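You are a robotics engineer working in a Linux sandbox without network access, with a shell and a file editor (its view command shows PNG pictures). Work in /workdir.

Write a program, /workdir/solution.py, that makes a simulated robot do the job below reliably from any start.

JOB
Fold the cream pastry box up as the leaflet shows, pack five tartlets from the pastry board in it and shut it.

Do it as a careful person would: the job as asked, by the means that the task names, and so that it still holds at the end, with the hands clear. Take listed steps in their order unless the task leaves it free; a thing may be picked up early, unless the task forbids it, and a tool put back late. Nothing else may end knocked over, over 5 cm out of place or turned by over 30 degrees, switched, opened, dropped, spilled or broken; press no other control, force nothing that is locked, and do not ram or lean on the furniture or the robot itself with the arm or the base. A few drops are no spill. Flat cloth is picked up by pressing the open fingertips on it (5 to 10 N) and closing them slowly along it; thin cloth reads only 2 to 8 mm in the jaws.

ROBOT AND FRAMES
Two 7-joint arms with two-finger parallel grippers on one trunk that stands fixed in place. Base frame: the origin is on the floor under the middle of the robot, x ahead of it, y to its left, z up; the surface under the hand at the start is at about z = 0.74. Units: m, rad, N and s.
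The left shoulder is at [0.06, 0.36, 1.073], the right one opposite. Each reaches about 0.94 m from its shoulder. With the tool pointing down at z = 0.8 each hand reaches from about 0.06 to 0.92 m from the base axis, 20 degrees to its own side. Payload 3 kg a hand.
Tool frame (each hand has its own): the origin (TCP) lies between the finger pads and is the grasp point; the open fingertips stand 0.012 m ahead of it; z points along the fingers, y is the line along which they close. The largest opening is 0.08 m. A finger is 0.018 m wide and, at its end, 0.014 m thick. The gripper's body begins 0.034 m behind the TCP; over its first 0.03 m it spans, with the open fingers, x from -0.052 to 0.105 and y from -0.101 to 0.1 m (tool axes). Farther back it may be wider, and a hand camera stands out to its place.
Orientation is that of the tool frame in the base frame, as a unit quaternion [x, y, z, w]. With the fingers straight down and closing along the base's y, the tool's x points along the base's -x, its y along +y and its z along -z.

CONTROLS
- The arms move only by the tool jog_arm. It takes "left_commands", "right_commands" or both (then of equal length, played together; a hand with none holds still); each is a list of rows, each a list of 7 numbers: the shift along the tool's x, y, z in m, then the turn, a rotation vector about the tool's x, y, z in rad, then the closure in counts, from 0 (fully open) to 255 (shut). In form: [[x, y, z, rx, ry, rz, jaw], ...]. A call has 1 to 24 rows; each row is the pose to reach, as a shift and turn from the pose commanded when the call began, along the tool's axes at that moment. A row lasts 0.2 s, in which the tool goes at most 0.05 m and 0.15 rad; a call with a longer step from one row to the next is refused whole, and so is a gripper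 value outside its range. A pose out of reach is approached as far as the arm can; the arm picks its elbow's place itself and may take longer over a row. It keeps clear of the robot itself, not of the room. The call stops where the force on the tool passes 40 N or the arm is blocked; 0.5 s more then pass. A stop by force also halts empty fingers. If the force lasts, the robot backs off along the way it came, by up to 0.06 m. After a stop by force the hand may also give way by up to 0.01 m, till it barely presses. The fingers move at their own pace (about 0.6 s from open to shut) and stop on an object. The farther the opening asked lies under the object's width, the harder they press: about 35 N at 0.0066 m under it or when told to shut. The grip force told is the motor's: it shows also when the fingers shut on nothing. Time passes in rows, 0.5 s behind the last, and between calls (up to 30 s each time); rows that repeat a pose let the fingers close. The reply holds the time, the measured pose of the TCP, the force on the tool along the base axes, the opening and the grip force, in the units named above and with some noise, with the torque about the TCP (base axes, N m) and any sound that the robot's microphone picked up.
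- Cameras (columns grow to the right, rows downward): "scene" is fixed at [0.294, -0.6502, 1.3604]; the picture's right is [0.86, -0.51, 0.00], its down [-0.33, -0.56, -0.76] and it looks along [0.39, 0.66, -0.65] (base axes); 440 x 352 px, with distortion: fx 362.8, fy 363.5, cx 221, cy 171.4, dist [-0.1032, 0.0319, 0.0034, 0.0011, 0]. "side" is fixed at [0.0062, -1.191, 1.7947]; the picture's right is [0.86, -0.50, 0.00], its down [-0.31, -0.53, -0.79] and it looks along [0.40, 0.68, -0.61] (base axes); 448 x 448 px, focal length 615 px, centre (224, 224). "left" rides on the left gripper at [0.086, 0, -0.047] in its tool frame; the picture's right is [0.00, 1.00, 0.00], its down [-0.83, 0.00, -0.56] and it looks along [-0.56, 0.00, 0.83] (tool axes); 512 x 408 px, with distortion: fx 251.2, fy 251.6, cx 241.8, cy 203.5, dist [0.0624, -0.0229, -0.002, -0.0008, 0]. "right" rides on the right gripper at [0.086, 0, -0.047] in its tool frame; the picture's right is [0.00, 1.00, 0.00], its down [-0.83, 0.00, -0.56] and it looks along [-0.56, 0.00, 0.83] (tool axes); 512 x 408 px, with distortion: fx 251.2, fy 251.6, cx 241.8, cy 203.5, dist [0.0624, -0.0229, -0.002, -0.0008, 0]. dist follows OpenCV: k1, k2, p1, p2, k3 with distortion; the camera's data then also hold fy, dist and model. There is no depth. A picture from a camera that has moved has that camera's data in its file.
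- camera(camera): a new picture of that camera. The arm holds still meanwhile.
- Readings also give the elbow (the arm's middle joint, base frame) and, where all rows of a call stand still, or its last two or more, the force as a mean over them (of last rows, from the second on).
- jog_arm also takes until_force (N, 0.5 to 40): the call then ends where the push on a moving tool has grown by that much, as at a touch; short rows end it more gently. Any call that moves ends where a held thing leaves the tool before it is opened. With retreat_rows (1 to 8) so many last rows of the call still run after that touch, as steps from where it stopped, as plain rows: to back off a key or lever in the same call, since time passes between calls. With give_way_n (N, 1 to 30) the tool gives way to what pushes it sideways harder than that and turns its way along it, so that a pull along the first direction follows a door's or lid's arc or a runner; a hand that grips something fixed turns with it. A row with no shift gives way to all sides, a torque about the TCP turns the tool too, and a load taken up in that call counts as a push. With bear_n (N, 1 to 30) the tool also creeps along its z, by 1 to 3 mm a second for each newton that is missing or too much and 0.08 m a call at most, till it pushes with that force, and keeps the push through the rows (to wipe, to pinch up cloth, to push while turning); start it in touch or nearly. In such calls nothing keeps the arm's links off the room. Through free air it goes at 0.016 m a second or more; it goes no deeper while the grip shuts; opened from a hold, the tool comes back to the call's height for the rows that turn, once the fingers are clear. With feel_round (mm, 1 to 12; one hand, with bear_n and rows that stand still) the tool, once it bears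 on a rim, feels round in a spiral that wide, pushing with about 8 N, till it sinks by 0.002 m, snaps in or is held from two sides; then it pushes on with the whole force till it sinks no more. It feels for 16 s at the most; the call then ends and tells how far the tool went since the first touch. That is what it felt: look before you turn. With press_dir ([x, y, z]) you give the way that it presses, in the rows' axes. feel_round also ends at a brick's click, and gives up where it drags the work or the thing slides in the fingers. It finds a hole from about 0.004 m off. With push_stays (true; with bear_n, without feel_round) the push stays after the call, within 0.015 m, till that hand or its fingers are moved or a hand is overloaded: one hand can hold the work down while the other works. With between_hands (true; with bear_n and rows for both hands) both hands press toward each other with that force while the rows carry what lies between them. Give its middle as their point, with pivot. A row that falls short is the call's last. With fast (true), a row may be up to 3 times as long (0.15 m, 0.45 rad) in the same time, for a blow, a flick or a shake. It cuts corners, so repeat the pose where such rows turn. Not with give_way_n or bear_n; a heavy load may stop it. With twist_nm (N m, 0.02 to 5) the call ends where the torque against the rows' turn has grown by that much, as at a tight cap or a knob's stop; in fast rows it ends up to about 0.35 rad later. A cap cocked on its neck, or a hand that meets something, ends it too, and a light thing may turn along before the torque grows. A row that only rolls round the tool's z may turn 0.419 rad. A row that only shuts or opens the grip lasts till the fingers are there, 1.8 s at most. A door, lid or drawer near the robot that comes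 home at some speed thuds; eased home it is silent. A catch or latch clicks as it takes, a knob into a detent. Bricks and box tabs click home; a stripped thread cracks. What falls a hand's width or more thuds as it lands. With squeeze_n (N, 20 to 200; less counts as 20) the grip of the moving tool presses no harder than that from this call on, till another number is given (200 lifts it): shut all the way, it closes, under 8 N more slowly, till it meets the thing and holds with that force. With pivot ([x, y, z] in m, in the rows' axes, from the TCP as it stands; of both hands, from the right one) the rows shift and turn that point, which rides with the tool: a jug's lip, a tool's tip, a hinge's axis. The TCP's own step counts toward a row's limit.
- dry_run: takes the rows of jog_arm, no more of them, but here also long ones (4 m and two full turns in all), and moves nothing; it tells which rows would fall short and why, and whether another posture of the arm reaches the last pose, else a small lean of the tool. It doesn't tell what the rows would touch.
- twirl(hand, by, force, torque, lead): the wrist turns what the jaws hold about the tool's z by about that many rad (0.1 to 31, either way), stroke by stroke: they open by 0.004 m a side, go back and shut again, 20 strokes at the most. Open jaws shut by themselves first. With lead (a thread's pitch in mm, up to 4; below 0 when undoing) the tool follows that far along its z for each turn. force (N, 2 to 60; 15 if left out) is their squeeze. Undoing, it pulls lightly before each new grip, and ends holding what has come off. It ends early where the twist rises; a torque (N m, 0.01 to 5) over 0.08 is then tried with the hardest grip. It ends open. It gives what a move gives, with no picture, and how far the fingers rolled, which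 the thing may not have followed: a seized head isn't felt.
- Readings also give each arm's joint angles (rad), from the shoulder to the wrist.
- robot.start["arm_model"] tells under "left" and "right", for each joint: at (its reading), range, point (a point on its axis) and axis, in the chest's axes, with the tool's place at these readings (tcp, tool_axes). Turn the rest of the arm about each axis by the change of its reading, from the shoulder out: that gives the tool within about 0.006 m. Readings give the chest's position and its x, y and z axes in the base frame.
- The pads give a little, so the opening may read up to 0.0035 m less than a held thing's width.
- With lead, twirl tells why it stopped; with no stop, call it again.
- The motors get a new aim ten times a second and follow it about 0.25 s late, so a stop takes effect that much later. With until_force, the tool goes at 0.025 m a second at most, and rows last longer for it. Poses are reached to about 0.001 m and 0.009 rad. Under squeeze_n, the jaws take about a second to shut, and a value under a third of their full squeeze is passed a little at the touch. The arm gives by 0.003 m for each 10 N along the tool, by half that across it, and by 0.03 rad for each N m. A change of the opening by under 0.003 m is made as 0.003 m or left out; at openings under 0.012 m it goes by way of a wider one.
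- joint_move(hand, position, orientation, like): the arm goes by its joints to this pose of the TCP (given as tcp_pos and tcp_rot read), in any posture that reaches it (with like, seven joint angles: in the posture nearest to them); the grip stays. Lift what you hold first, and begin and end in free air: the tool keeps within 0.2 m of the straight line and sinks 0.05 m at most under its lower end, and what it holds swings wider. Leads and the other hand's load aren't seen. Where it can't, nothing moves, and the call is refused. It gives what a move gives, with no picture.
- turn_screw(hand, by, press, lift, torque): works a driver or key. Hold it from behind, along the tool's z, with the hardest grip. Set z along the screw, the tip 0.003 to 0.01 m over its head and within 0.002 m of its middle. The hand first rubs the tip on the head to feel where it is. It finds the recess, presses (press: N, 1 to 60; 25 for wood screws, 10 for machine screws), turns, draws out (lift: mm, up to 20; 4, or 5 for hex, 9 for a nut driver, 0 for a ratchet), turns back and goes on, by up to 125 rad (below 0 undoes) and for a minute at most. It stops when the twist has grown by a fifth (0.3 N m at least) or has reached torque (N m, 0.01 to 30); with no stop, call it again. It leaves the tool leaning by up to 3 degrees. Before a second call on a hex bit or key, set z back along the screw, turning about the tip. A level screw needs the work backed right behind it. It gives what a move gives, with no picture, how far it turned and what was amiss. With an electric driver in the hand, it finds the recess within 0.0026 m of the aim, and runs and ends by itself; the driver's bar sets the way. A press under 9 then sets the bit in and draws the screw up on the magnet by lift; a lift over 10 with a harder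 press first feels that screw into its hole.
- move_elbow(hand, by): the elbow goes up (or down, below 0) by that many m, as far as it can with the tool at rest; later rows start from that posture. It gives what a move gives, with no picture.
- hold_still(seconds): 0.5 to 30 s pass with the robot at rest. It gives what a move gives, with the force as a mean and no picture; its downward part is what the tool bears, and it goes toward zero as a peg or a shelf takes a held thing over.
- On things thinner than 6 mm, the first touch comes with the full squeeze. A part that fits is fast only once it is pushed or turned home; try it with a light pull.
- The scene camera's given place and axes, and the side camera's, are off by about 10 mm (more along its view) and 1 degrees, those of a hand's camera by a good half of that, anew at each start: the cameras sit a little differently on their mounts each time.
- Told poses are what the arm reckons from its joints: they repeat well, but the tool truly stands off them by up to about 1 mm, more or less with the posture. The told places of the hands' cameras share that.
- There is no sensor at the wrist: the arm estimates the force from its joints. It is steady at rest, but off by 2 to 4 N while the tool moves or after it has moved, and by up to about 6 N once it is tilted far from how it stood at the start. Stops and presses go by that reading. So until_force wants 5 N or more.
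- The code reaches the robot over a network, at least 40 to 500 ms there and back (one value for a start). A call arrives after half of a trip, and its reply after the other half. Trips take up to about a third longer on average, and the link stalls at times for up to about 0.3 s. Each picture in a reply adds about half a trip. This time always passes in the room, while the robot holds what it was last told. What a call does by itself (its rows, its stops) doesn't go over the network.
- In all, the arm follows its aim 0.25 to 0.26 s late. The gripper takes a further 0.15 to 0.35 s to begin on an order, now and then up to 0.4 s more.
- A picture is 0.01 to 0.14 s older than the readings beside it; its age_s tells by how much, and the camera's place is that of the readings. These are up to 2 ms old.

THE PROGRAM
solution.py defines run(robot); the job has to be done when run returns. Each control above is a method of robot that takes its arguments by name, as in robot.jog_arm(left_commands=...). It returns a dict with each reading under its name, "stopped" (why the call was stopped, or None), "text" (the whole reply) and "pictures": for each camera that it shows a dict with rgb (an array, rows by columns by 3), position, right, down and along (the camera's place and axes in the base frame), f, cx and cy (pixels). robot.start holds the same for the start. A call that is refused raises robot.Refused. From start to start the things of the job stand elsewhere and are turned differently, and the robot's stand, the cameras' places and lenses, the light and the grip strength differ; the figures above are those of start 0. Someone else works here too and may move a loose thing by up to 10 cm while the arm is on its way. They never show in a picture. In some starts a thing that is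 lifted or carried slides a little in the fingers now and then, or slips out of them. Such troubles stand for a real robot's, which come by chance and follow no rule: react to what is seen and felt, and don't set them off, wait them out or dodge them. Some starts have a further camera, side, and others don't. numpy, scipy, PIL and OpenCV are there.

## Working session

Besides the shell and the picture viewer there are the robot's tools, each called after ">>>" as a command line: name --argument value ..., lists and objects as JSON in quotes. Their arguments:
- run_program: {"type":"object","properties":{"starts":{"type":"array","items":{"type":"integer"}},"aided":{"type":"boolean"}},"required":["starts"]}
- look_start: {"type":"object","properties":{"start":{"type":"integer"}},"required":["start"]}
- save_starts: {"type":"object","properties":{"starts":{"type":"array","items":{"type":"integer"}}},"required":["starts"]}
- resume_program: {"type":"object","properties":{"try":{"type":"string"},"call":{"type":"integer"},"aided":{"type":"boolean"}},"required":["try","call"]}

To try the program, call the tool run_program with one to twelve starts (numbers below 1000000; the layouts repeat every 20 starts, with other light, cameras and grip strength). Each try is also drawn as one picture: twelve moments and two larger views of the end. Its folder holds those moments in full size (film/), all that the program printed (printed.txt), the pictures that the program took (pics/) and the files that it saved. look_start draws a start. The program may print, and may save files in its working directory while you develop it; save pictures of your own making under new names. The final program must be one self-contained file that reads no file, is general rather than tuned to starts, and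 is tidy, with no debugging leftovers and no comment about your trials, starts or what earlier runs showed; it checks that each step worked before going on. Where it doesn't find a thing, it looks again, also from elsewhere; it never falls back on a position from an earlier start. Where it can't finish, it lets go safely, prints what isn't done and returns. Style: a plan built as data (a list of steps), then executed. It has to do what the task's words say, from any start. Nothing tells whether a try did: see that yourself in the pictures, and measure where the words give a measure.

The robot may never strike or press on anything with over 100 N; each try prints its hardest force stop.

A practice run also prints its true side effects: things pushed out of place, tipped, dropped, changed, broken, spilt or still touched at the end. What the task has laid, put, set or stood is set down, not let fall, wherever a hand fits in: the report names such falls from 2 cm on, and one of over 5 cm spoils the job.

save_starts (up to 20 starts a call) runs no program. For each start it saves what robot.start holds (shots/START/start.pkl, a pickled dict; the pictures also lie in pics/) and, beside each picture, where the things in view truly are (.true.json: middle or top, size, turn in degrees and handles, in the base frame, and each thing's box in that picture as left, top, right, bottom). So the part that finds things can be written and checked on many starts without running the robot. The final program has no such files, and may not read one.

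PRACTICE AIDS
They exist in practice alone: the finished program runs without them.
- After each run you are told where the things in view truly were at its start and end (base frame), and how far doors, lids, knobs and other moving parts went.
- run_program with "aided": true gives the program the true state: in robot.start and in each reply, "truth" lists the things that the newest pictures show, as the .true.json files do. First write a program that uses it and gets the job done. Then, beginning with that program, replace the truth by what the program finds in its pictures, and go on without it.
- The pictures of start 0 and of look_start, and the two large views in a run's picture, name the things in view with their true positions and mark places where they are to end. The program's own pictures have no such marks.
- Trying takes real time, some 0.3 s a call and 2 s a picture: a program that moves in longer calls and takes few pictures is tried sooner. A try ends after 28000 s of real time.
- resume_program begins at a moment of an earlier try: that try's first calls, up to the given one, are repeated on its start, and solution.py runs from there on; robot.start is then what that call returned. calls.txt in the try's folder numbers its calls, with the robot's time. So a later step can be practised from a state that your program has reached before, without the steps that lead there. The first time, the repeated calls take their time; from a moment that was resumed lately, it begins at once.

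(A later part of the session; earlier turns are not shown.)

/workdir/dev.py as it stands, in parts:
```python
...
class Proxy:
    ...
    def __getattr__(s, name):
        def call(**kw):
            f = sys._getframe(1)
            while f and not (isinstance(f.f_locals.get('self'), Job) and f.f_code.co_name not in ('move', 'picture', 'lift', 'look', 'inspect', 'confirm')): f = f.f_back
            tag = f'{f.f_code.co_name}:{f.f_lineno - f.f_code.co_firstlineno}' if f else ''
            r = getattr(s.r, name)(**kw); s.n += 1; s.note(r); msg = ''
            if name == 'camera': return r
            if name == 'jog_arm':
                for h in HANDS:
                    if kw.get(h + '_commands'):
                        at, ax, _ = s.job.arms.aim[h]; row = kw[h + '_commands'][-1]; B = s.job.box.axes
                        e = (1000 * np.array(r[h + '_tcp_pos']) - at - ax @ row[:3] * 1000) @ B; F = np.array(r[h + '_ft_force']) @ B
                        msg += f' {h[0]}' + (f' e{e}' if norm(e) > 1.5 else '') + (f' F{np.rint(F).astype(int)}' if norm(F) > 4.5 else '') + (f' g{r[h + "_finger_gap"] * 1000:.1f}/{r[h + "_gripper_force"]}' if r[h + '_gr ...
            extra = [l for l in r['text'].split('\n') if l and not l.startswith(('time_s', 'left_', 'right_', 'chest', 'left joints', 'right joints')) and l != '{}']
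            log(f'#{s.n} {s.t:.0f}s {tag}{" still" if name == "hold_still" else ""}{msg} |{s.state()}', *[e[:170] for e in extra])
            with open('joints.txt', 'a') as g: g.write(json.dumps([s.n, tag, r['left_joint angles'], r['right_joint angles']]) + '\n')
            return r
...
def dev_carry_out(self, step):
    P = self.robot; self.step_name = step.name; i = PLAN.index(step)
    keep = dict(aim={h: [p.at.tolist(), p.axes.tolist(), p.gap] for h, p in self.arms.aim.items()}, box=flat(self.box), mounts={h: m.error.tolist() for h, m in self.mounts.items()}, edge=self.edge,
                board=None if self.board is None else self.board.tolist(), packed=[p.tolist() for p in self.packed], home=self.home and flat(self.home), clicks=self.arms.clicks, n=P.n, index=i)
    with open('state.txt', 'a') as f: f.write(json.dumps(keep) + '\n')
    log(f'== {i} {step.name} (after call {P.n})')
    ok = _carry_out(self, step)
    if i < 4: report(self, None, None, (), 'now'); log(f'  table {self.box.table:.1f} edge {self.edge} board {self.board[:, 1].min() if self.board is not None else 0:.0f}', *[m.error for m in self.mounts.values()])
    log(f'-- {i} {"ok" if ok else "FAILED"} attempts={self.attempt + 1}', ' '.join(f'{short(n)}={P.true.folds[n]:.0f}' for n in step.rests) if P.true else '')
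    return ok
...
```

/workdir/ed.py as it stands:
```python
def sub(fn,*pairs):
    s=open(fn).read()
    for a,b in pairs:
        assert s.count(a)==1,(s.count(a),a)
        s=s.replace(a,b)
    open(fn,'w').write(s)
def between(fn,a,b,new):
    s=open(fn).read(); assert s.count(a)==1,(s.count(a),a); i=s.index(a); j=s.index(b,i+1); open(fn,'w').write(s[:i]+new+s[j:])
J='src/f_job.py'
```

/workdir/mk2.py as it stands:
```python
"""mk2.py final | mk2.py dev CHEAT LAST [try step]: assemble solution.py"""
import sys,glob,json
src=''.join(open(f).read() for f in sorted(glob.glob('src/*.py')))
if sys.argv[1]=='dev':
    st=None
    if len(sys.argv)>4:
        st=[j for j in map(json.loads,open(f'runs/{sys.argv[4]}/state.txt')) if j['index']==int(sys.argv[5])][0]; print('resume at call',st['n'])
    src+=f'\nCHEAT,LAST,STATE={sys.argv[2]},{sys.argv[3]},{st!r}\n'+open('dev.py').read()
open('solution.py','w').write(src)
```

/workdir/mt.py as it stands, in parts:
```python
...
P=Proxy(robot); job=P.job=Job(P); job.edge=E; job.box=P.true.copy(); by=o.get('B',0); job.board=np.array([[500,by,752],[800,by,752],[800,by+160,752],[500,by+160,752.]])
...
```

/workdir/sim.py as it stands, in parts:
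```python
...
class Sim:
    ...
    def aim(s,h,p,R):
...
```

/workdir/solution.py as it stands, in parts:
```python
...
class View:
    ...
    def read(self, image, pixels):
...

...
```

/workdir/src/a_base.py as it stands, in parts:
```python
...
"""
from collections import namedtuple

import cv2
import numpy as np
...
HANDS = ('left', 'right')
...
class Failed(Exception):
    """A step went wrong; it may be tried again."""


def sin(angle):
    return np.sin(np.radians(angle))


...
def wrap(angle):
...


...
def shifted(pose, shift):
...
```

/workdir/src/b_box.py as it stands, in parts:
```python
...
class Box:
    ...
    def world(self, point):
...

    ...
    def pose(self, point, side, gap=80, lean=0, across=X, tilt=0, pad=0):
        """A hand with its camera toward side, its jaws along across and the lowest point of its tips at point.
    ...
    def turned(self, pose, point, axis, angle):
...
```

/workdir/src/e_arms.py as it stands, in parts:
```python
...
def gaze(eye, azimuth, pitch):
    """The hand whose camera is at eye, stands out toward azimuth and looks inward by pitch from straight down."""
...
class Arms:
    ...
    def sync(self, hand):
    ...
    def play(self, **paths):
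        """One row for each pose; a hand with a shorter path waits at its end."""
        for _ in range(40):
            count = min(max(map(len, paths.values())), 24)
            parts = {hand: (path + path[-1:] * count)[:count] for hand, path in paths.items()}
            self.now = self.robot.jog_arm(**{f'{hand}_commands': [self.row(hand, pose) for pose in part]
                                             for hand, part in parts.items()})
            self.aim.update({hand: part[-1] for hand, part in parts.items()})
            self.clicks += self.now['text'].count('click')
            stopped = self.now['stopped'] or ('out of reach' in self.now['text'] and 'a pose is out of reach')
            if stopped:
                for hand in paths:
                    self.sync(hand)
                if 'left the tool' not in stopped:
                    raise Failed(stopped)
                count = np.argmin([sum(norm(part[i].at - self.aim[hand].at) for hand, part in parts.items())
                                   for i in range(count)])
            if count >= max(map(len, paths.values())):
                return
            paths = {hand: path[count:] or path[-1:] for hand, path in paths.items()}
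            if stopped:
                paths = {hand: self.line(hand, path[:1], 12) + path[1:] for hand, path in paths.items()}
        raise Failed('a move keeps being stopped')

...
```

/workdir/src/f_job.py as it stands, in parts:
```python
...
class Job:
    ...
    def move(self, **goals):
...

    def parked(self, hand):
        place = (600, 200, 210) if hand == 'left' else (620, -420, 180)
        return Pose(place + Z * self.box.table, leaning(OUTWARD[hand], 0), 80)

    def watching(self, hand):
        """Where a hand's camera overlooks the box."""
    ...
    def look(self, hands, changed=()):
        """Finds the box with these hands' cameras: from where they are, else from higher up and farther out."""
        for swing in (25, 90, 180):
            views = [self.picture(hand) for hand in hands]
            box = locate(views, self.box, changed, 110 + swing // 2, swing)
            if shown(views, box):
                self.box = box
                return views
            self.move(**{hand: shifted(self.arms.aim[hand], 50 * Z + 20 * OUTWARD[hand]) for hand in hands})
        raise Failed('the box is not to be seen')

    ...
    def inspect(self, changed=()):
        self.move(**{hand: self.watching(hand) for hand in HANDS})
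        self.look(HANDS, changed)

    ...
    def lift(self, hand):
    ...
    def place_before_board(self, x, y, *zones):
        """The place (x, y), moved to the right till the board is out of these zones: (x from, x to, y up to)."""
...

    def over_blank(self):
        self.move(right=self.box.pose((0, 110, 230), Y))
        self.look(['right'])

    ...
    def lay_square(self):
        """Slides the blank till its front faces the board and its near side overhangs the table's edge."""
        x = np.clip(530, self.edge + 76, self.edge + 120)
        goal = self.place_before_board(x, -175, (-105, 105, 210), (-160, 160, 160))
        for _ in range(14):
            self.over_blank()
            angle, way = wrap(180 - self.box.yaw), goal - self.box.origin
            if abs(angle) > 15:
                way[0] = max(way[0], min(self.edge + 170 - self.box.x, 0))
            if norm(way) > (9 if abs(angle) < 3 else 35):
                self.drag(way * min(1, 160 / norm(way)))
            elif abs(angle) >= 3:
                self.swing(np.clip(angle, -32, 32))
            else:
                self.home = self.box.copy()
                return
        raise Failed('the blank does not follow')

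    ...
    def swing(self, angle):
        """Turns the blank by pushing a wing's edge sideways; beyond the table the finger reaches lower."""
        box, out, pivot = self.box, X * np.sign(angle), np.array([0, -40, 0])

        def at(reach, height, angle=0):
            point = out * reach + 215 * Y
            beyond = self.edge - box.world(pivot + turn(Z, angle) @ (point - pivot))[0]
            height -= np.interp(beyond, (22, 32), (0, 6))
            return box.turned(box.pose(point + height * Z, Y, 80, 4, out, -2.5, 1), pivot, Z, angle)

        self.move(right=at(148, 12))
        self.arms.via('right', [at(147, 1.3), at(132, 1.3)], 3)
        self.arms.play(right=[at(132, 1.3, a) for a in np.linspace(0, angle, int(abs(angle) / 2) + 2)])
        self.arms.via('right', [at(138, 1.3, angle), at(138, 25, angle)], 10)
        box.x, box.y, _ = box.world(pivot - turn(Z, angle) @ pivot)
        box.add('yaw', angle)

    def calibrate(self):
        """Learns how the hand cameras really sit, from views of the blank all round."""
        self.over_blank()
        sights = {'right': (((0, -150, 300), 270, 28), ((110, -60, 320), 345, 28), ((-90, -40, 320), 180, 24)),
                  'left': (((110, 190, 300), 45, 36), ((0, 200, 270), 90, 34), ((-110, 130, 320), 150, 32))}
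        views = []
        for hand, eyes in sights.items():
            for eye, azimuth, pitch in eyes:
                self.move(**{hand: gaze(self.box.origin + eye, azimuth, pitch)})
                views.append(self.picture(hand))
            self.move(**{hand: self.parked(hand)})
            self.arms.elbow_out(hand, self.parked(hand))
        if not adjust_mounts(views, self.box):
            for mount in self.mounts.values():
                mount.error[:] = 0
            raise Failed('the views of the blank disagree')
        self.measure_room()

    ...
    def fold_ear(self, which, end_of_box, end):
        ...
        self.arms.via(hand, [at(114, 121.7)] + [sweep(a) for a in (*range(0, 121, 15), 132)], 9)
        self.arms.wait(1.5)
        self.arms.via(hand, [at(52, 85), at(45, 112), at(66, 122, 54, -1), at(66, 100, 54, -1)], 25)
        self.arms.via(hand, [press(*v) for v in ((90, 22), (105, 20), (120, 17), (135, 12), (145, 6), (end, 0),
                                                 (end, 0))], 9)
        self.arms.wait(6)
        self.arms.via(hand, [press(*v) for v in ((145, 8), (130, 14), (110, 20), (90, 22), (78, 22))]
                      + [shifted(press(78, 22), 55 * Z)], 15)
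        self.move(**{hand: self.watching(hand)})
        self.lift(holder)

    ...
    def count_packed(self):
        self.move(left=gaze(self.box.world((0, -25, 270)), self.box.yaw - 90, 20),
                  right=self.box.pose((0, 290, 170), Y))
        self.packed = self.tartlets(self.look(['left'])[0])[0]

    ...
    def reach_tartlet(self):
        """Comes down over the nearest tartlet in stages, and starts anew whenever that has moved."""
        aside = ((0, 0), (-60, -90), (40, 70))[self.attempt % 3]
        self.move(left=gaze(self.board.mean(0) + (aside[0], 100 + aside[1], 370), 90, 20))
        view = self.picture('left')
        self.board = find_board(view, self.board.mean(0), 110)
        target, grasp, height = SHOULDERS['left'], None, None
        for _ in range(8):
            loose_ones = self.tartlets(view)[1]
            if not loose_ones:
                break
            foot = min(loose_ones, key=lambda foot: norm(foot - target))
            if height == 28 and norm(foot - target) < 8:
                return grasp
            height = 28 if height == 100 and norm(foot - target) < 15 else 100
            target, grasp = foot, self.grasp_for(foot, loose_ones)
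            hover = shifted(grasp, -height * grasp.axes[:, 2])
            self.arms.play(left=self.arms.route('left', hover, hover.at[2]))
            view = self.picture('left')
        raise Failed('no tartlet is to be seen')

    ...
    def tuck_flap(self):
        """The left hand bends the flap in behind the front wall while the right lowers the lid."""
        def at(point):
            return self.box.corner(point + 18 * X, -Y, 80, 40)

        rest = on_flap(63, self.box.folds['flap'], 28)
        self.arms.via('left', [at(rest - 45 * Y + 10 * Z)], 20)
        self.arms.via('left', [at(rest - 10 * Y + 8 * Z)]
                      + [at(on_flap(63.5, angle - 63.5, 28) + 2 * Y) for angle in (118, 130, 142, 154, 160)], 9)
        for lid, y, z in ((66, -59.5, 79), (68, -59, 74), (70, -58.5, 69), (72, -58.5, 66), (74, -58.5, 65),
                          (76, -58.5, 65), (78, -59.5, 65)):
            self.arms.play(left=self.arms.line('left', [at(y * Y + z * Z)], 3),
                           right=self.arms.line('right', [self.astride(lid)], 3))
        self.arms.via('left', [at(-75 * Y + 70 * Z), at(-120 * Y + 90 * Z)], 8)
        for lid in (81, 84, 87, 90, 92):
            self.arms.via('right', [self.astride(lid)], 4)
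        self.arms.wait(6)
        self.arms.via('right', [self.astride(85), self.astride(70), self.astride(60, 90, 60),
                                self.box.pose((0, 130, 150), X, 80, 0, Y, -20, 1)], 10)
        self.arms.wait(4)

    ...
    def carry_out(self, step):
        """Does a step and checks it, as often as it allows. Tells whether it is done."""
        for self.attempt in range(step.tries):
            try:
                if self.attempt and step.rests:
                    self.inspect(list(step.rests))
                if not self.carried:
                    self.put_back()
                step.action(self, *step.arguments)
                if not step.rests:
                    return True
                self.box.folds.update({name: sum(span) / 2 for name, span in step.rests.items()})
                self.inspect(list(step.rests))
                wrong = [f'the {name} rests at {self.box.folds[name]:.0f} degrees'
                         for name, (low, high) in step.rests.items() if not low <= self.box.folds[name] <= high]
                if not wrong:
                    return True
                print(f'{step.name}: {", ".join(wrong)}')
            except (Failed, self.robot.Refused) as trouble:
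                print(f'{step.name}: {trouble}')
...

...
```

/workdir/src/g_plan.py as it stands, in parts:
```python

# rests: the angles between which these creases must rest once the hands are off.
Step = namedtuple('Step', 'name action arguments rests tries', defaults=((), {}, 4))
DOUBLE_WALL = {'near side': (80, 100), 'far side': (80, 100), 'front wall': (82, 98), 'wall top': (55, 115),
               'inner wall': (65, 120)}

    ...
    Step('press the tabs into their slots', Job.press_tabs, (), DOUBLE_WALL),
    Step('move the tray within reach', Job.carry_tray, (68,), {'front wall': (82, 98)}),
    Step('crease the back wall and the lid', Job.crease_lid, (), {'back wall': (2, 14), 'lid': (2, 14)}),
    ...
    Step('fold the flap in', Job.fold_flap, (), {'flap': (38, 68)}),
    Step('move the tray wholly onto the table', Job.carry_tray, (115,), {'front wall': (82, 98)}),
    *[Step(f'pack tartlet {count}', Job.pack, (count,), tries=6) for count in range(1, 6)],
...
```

```bash
cd /workdir && python3 - <<'E'
from ed import *
sub('src/a_base.py',('''    """A step went wrong; it may be tried again."""
''','''    """A step went wrong; it may be tried again."""


class OutOfReach(Failed):
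    """An arm fell short of a pose."""
'''))
sub('src/e_arms.py',('''            stopped = self.now['stopped'] or ('out of reach' in self.now['text'] and 'a pose is out of reach')
            if stopped:
                for hand in paths:
                    self.sync(hand)
                if 'left the tool' not in stopped:
''','''            stopped = self.now['stopped']
            if stopped or 'out of reach' in self.now['text']:
                for hand in paths:
                    self.sync(hand)
                if not stopped:
                    raise OutOfReach('a pose is out of reach')
                if 'left the tool' not in stopped:
'''))
sub(J,('''    def parked(self, hand):''','''    def move_near(self, **goals):
        """For viewpoints, which need not be met exactly."""
        with suppress(OutOfReach):
            self.move(**goals)

    def parked(self, hand):'''),
('''            self.move(**{hand: shifted(self.arms.aim[hand], 50 * Z''','''            self.move_near(**{hand: shifted(self.arms.aim[hand], 50 * Z'''),
('''        self.move(**{hand: self.watching(hand) for hand in HANDS})''','''        self.move_near(**{hand: self.watching(hand) for hand in HANDS})'''),
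('''    def over_blank(self):
        self.move(right''','''    def over_blank(self):
        self.move_near(right'''),
('''                self.move(**{hand: gaze(self.box.origin + eye''','''                self.move_near(**{hand: gaze(self.box.origin + eye'''),
('''        self.move(**{hand: self.watching(hand)})
        self.lift(holder)''','''        self.move_near(**{hand: self.watching(hand)})
        self.lift(holder)'''),
('''        self.move(left=gaze(self.box.world((0, -25, 270)), self.box.yaw - 90, 20),
                  right=self.box.pose((0, 290, 170), Y))''','''        self.move_near(left=gaze(self.box.world((20, -45, 235)), self.box.yaw - 90, 25),
                       right=self.box.pose((0, 290, 170), Y))'''),
('''        self.move(left=gaze(self.board.mean(0) + (aside''','''        self.move_near(left=gaze(self.board.mean(0) + (aside'''),
('''        goal = self.place_before_board(x, -175, (-105, 105, 210), (-160, 160, 160))
        for _ in range(14):
            self.over_blank()
            angle, way = wrap(180 - self.box.yaw), goal - self.box.origin
            if abs(angle) > 15:
''','''        for _ in range(14):
            self.over_blank()
            angle = wrap(180 - self.box.yaw)
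            room = 0 if abs(angle) < 3 and abs(self.box.x - x) < 35 else 50
            goal = self.place_before_board(x, -175, (-105 - room, 105 + room, 210), (-160 - room, 160 + room, 160))
            way = goal - self.box.origin
            if angle > 15:
'''),
('''        box, out, pivot = self.box, X * np.sign(angle), np.array([0, -40, 0])
''','''        box, out, pivot = self.box, X * np.sign(angle), np.array([0, -40, 0])
        lean = 4 if angle > -15 else -12
'''),
('''Y, 80, 4, out, -2.5, 1), pivot, Z, angle)''','''Y, 80, lean, out, -2.5, 1), pivot, Z, angle)'''),
('''for lid in (81, 84, 87, 90, 92):''','''for lid in (81, 84, 87, 89, 90.5):'''),
('''        for self.attempt in range(step.tries):
            try:
                if self.attempt and step.rests:
                    self.inspect(list(step.rests))
''','''        middles = {name: sum(span) / 2 / len(names.split(' + '))
                   for names, span in step.rests.items() for name in names.split(' + ')}
        for self.attempt in range(step.tries):
            try:
                if self.attempt and step.rests:
                    self.inspect(list(middles))
'''),
('''                self.box.folds.update({name: sum(span) / 2 for name, span in step.rests.items()})
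                self.inspect(list(step.rests))
                wrong = [f'the {name} rests at {self.box.folds[name]:.0f} degrees'
                         for name, (low, high) in step.rests.items() if not low <= self.box.folds[name] <= high]
''','''                self.box.folds.update(middles)
                self.inspect(list(middles))
                angles = {names: sum(self.box.folds[name] for name in names.split(' + ')) for names in step.rests}
                wrong = [f'the {names} rests at {angles[names]:.0f} degrees'
                         for names, (low, high) in step.rests.items() if not low <= angles[names] <= high]
'''),
)
sub('src/a_base.py',('from collections import namedtuple\n','from collections import namedtuple\nfrom contextlib import suppress\n'))
sub('src/g_plan.py',('''# rests: the angles between which these creases must rest once the hands are off.''','''# rests: the angles between which these creases, or sums of them, must rest once the hands are off.'''),
('''DOUBLE_WALL = {'near side': (80, 100), 'far side': (80, 100), 'front wall': (82, 98), 'wall top': (55, 115),
               'inner wall': (65, 120)}''','''DOUBLE_WALL = {'near side': (80, 100), 'far side': (80, 100), 'front wall': (82, 98),
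               'wall top + inner wall': (150, 210)}'''))
sub('dev.py',("for n in step.rests) if P.true","for k in step.rests for n in k.split(' + ')) if P.true"),("('move', 'picture',","('move', 'move_near', 'picture',"))
E
grep -n "WT=\|IW=" runs/05[67]*/log.txt | grep look | cut -c1-170 | head -30
(python3 mt.py 2 2 X=700,Y=-170,E=462,A=235,B=60 | cut -c1-130 | tail -50) 2>&1
```

```text
runs/056_start26/log.txt:247:  look d=(-0.5 0.3 0.0) s=0.69/478 FS=83/90 FW=87/90 WT=80/80 IW=108/99
runs/056_start26/log.txt:254:  look d=(-0.1 0.0 0.1) s=0.73/518 FFE=83/90 FW=90/89 WT=96/86 IW=94/93
runs/056_start26/log.txt:263:  look d=(-0.2 0.2 0.1) s=0.80/493 FW=89/89 WT=81/86
runs/056_start26/log.txt:280:  look d=(-0.2 -0.3 0.5) s=0.77/572 NFE=84/90 WT=94/86 BW=5/5 lid=5/5
runs/056_start26/log.txt:291:  look d=(0.1 0.4 -0.2) s=0.77/585 NFE=83/90 WT=95/86 FW=90/91
runs/056_start26/log.txt:302:  look d=(-0.5 -0.4 0.3) s=0.75/547 NFE=84/90 WT=93/86 NW=91/91
runs/056_start26/log.txt:313:  look d=(-0.6 0.1 0.4) s=0.76/588 FFE=84/90 WT=94/86 flap=48/48
runs/056_start26/log.txt:322:  look d=(-0.3 -0.4 0.2) s=0.76/596 FW=90/89 WT=94/86
runs/056_start26/log.txt:354:  look d=(-0.1 -0.8 -0.3) s=0.77/249 WT=81/86
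runs/056_start26/log.txt:474:  look d=(-11.0 58.0 0.2) s=0.46/89 NS=78/90 FS=81/90 NFE=102/90 FBE=85/89 FW=82/89 WT=99/86 BW=99/87 lid=66/88 NW=99/91 FW=103/88
runs/056_start26/log.txt:495:  look d=(-2.0 -0.1 0.6) s=0.59/168 FFE=85/90 FBE=98/89 WT=92/86 BW=87/52 lid=91/55 flap=48/36 NW=97/88
runs/056_start26/log.txt:498:  look d=(-0.8 -0.5 0.5) s=0.72/241 FFE=96/90 FBE=81/89 WT=97/86 BW=50/52 lid=56/55
runs/056_start26/log.txt:510:  look d=(-1.6 -1.1 0.4) s=0.66/233 NFE=85/90 NBE=83/89 WT=96/86 BW=50/52 lid=6/55
runs/056_start26/log.txt:522:  look d=(-1.7 -0.7 0.2) s=0.68/244 NFE=84/90 FFE=85/90 NBE=83/89 FBE=85/92 WT=97/86 BW=50/52 lid=64/55 NW=93/87
runs/057_start41/log.txt:234:  look d=(-0.8 -0.7 0.2) s=0.81/576 NS=82/89 FS=90/90 NFE=100/90 FW=87/90 WT=96/77 IW=94/102
runs/057_start41/log.txt:241:  look d=(-0.8 -0.4 0.2) s=0.79/583 NS=87/89 FS=88/89 NFE=103/90 FW=94/89 WT=110/86 IW=78/93
runs/057_start41/log.txt:250:  look d=(-0.7 -0.6 0.2) s=0.82/594 NFE=94/90 FW=86/89 WT=110/86 IW=78/93
runs/057_start41/log.txt:267:  look d=(-0.7 -0.1 0.2) s=0.83/605 NFE=94/90 WT=110/86 IW=78/93 BW=5/4 lid=5/6
runs/057_start41/log.txt:278:  look d=(0.1 -0.2 -0.3) s=0.82/607 NFE=94/90 WT=109/86 IW=77/93 FW=90/90
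runs/057_start41/log.txt:289:  look d=(-1.0 -0.5 0.5) s=0.78/608 NFE=94/90 WT=112/86 IW=76/93 NW=92/91
runs/057_start41/log.txt:300:  look d=(-0.5 -0.7 -0.1) s=0.74/554 WT=112/86 IW=76/93 flap=55/54
runs/057_start41/log.txt:304:  look d=(-0.7 -0.4 -0.2) s=0.72/554 FW=93/89 WT=112/86 IW=77/93
runs/057_start41/log.txt:308:  look d=(-0.6 -0.4 -0.1) s=0.86/305 WT=100/86 IW=77/93
runs/057_start41/log.txt:322:  look d=(-0.1 -0.7 0.4) s=0.75/237 FFE=85/90 FW=85/89 WT=100/86 IW=77/93
runs/057_start41/log.txt:326:  look d=(-1.2 -0.6 -0.2) s=0.82/278 FFE=85/90 WT=100/86 IW=77/93
runs/057_start41/log.txt:342:  look d=(-0.6 -0.3 0.3) s=0.77/243 FFE=85/90 WT=100/86 IW=77/93
runs/057_start41/log.txt:346:  look d=(-1.1 -0.3 -0.3) s=0.76/277 NFE=85/90 FFE=85/90 WT=101/86 IW=78/93
runs/057_start41/log.txt:361:  look d=(-0.1 -1.2 0.4) s=0.77/278 NFE=85/90 FFE=82/90 WT=101/86 IW=78/93
runs/057_start41/log.txt:365:  look d=(-1.1 -0.9 -0.3) s=0.77/283 NFE=85/90 FFE=82/90 WT=100/86 IW=78/93
runs/057_start41/log.txt:380:  look d=(-0.4 -1.0 0.3) s=0.79/276 NFE=85/90 FFE=82/90 WT=98/86 IW=78/93
#1 0s  |(700 -170 235)
#2 0s  |
== 2 lay the blank square (after call 2)
#3 2s over_blank:1 r |
#4 4s hold:3 r |
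#5 6s hold:4 r e[ 0.1 -0.   3.9] F[ 0  0 10] | {R.pada|box 5, R.padb|box 5}
#6 11s drag:3 r e[-1.1  1.6  3.9] F[-3  4 10] |(567 -171 235) {R.pada|box 14, R.padb|box 9}
#7 13s drag:3 r e[-1.1  1.7  3.9] F[-3  4 10] |(522 -171 235) {R.pada|box 10, R.padb|box 10}
#8 14s drag:4 r | {R.pada|box 2, R.padb|box 3}
#9 16s over_blank:1 r |
#10 18s swing:11 r |
#11 20s swing:12 r |
#12 24s swing:13 r |(488 -196 209) {R.padb|left lid wing 1}
#13 26s swing:14 r |
#14 28s over_blank:1 r |
#15 30s hold:3 r |
#16 31s hold:4 r e[-0.1 -0.   3.9] F[ 0  0 10] | {R.pada|box 5, R.padb|box 5}
#17 34s drag:3 r e[ 2.  -0.2  3.9] F[ 5 -1 10] g79.8/0.6 |(540 -175 208) {R.pada|box 8, R.padb|box 10}
#18 35s drag:4 r |(540 -174 208)
#19 37s over_blank:1 r |
#20 39s swing:11 r |
#21 41s swing:12 r |
#22 45s swing:13 r |(504 -186 185) {R.padb|left lid wing 2}
#23 46s swing:14 r |
#24 48s over_blank:1 r |
#25 50s hold:3 r |
#26 51s hold:4 r e[0.  0.  3.9] F[ 0  0 10] | {R.pada|box 5, R.padb|box 5}
#27 53s drag:3 r e[1.9 0.5 3.9] F[ 5  1 10] |(540 -174 184) {R.pada|box 7, R.padb|box 9}
#28 54s drag:4 r |(541 -174 184)
#29 56s over_blank:1 r |
#30 58s swing:11 r |
#31 61s swing:12 r |
#32 62s swing:13 r |(534 -174 181) {R.padb|left lid wing 1}
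#33 63s swing:14 r |
#34 66s over_blank:1 r |
  table 740.0 edge 462.0 board 60 [0. 0. 0. 0. 0. 0.] [0. 0. 0. 0. 0. 0.]
-- 2 ok attempts=1 
```

```bash
cd /workdir && python3 - <<'E'
from ed import *
sub(J,('''room = 0 if abs(angle) < 3 and abs(self.box.x - x) < 35 else 50''','''room = 0 if abs(angle) < 15 and abs(self.box.x - x) < 40 else 50'''),
('''            height -= np.interp(beyond, (22, 32), (0, 6))
            return box.turned(box.pose(point + height * Z, Y, 80, lean, out, -2.5, 1), pivot, Z, angle)''',
'''            drop = np.interp(beyond, (22, 32), (0, 6))
            pose = box.pose(point + (height - drop) * Z, Y, 80, lean, out, -2.5 - 0.75 * drop, 1)
            return box.turned(pose, pivot, Z, angle)'''))
sub('src/g_plan.py',("{'near side': (80, 100), 'far side': (80, 100), 'front wall': (82, 98),","{'near side': (75, 105), 'far side': (75, 105), 'front wall': (80, 100),"),
("Job.carry_tray, (68,), {'front wall': (82, 98)}","Job.carry_tray, (68,), {'front wall': (80, 100)}"),("Job.carry_tray, (115,), {'front wall': (82, 98)}","Job.carry_tray, (115,), {'front wall': (80, 100)}"))
E
for a in X=700,Y=-170,E=515,A=235,B=-30 X=700,Y=-250,E=508,A=150,B=-30 X=690,Y=-200,E=506,A=119,B=50; do python3 mt.py 2 2 $a 2>&1 | grep -E "\|\(|REACH|CLEAR|!!|--|reach" | cut -c1-110; done
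```

```text
#1 0s  |(700 -170 235)
#6 11s drag:3 r e[-1.9  0.8  3.9] F[-5  2 10] |(589 -240 236) {R.pada|box 11, R.padb|box 9}
#7 12s drag:3 r e[-1.8  0.8  3.9] F[-4  2 10] |(580 -245 236) {R.padb|box 5, R.pada|box 9}
#8 13s drag:4 r |(579 -245 236)
#12 23s swing:14 r |(546 -271 209) {R.padb|left lid wing 2}
#17 32s drag:3 r e[2.  0.3 3.9] F[ 5  0 10] |(592 -239 208) {R.pada|box 9, R.padb|box 11}
#22 44s swing:14 r |(555 -251 185) {R.padb|left lid wing 2}
#27 52s drag:3 r e[1.9 0.4 3.9] F[ 5  1 10] |(593 -239 184) {R.pada|box 7, R.padb|box 10}
#28 53s drag:4 r |(594 -239 184)
#32 61s swing:14 r |(587 -240 181) {R.padb|left lid wing 0}
-- 2 ok attempts=1 
#1 0s  |(700 -250 150)
#6 10s swing:14 r |(746 -263 173) {R.pada|right lid wing 2}
#11 22s drag:3 r e[-1.9  0.   3.9] F[-5  0 10] |(613 -244 175) {R.pada|box 11, R.padb|box 9}
#12 24s drag:3 r e[-1.9  0.   3.9] F[-5  0 10] g79.7/0.7 |(570 -238 176) {R.pada|box 10, R.padb|box 12}
#17 33s swing:14 r |(575 -238 179) {R.pada|right lid wing 0}
#22 40s drag:3 r e[ 2.  -0.4  3.9] F[ 5 -1 10] |(583 -240 179) {R.pada|box 7, R.padb|box 9}
#23 41s drag:4 r |(584 -240 179)
-- 2 ok attempts=1 
#1 0s  |(690 -200 119)
#6 11s swing:14 r |(723 -237 144) {R.pada|right lid wing 1}
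#11 21s drag:3 r e[-1.9  0.6  3.9] F[-5  2 10] |(672 -168 145) {R.pada|box 10, R.padb|box 8}
#12 22s drag:4 r |(671 -168 145) {R.pada|box 3, R.padb|box 2}
#16 33s swing:14 r |(718 -186 170) {R.pada|right lid wing 1}
#21 45s drag:3 r e[-2.  -0.2  3.9] F[-5  0 10] |(585 -175 172) {R.pada|box 11, R.padb|box 9}
#22 46s drag:3 r e[-2.  -0.2  3.9] F[-5  0 10] |(568 -174 173) {R.pada|box 9, R.padb|box 8}
#23 47s drag:4 r |(567 -174 173) {R.pada|box 1}
#27 55s swing:14 r |(576 -175 179) {R.pada|right lid wing 0}
-- 2 ok attempts=1 
```

```bash
cd /workdir
python3 mk2.py dev 0 26 && python3 -c "import ast;ast.parse(open('solution.py').read())"
```

```text
(no output)
```

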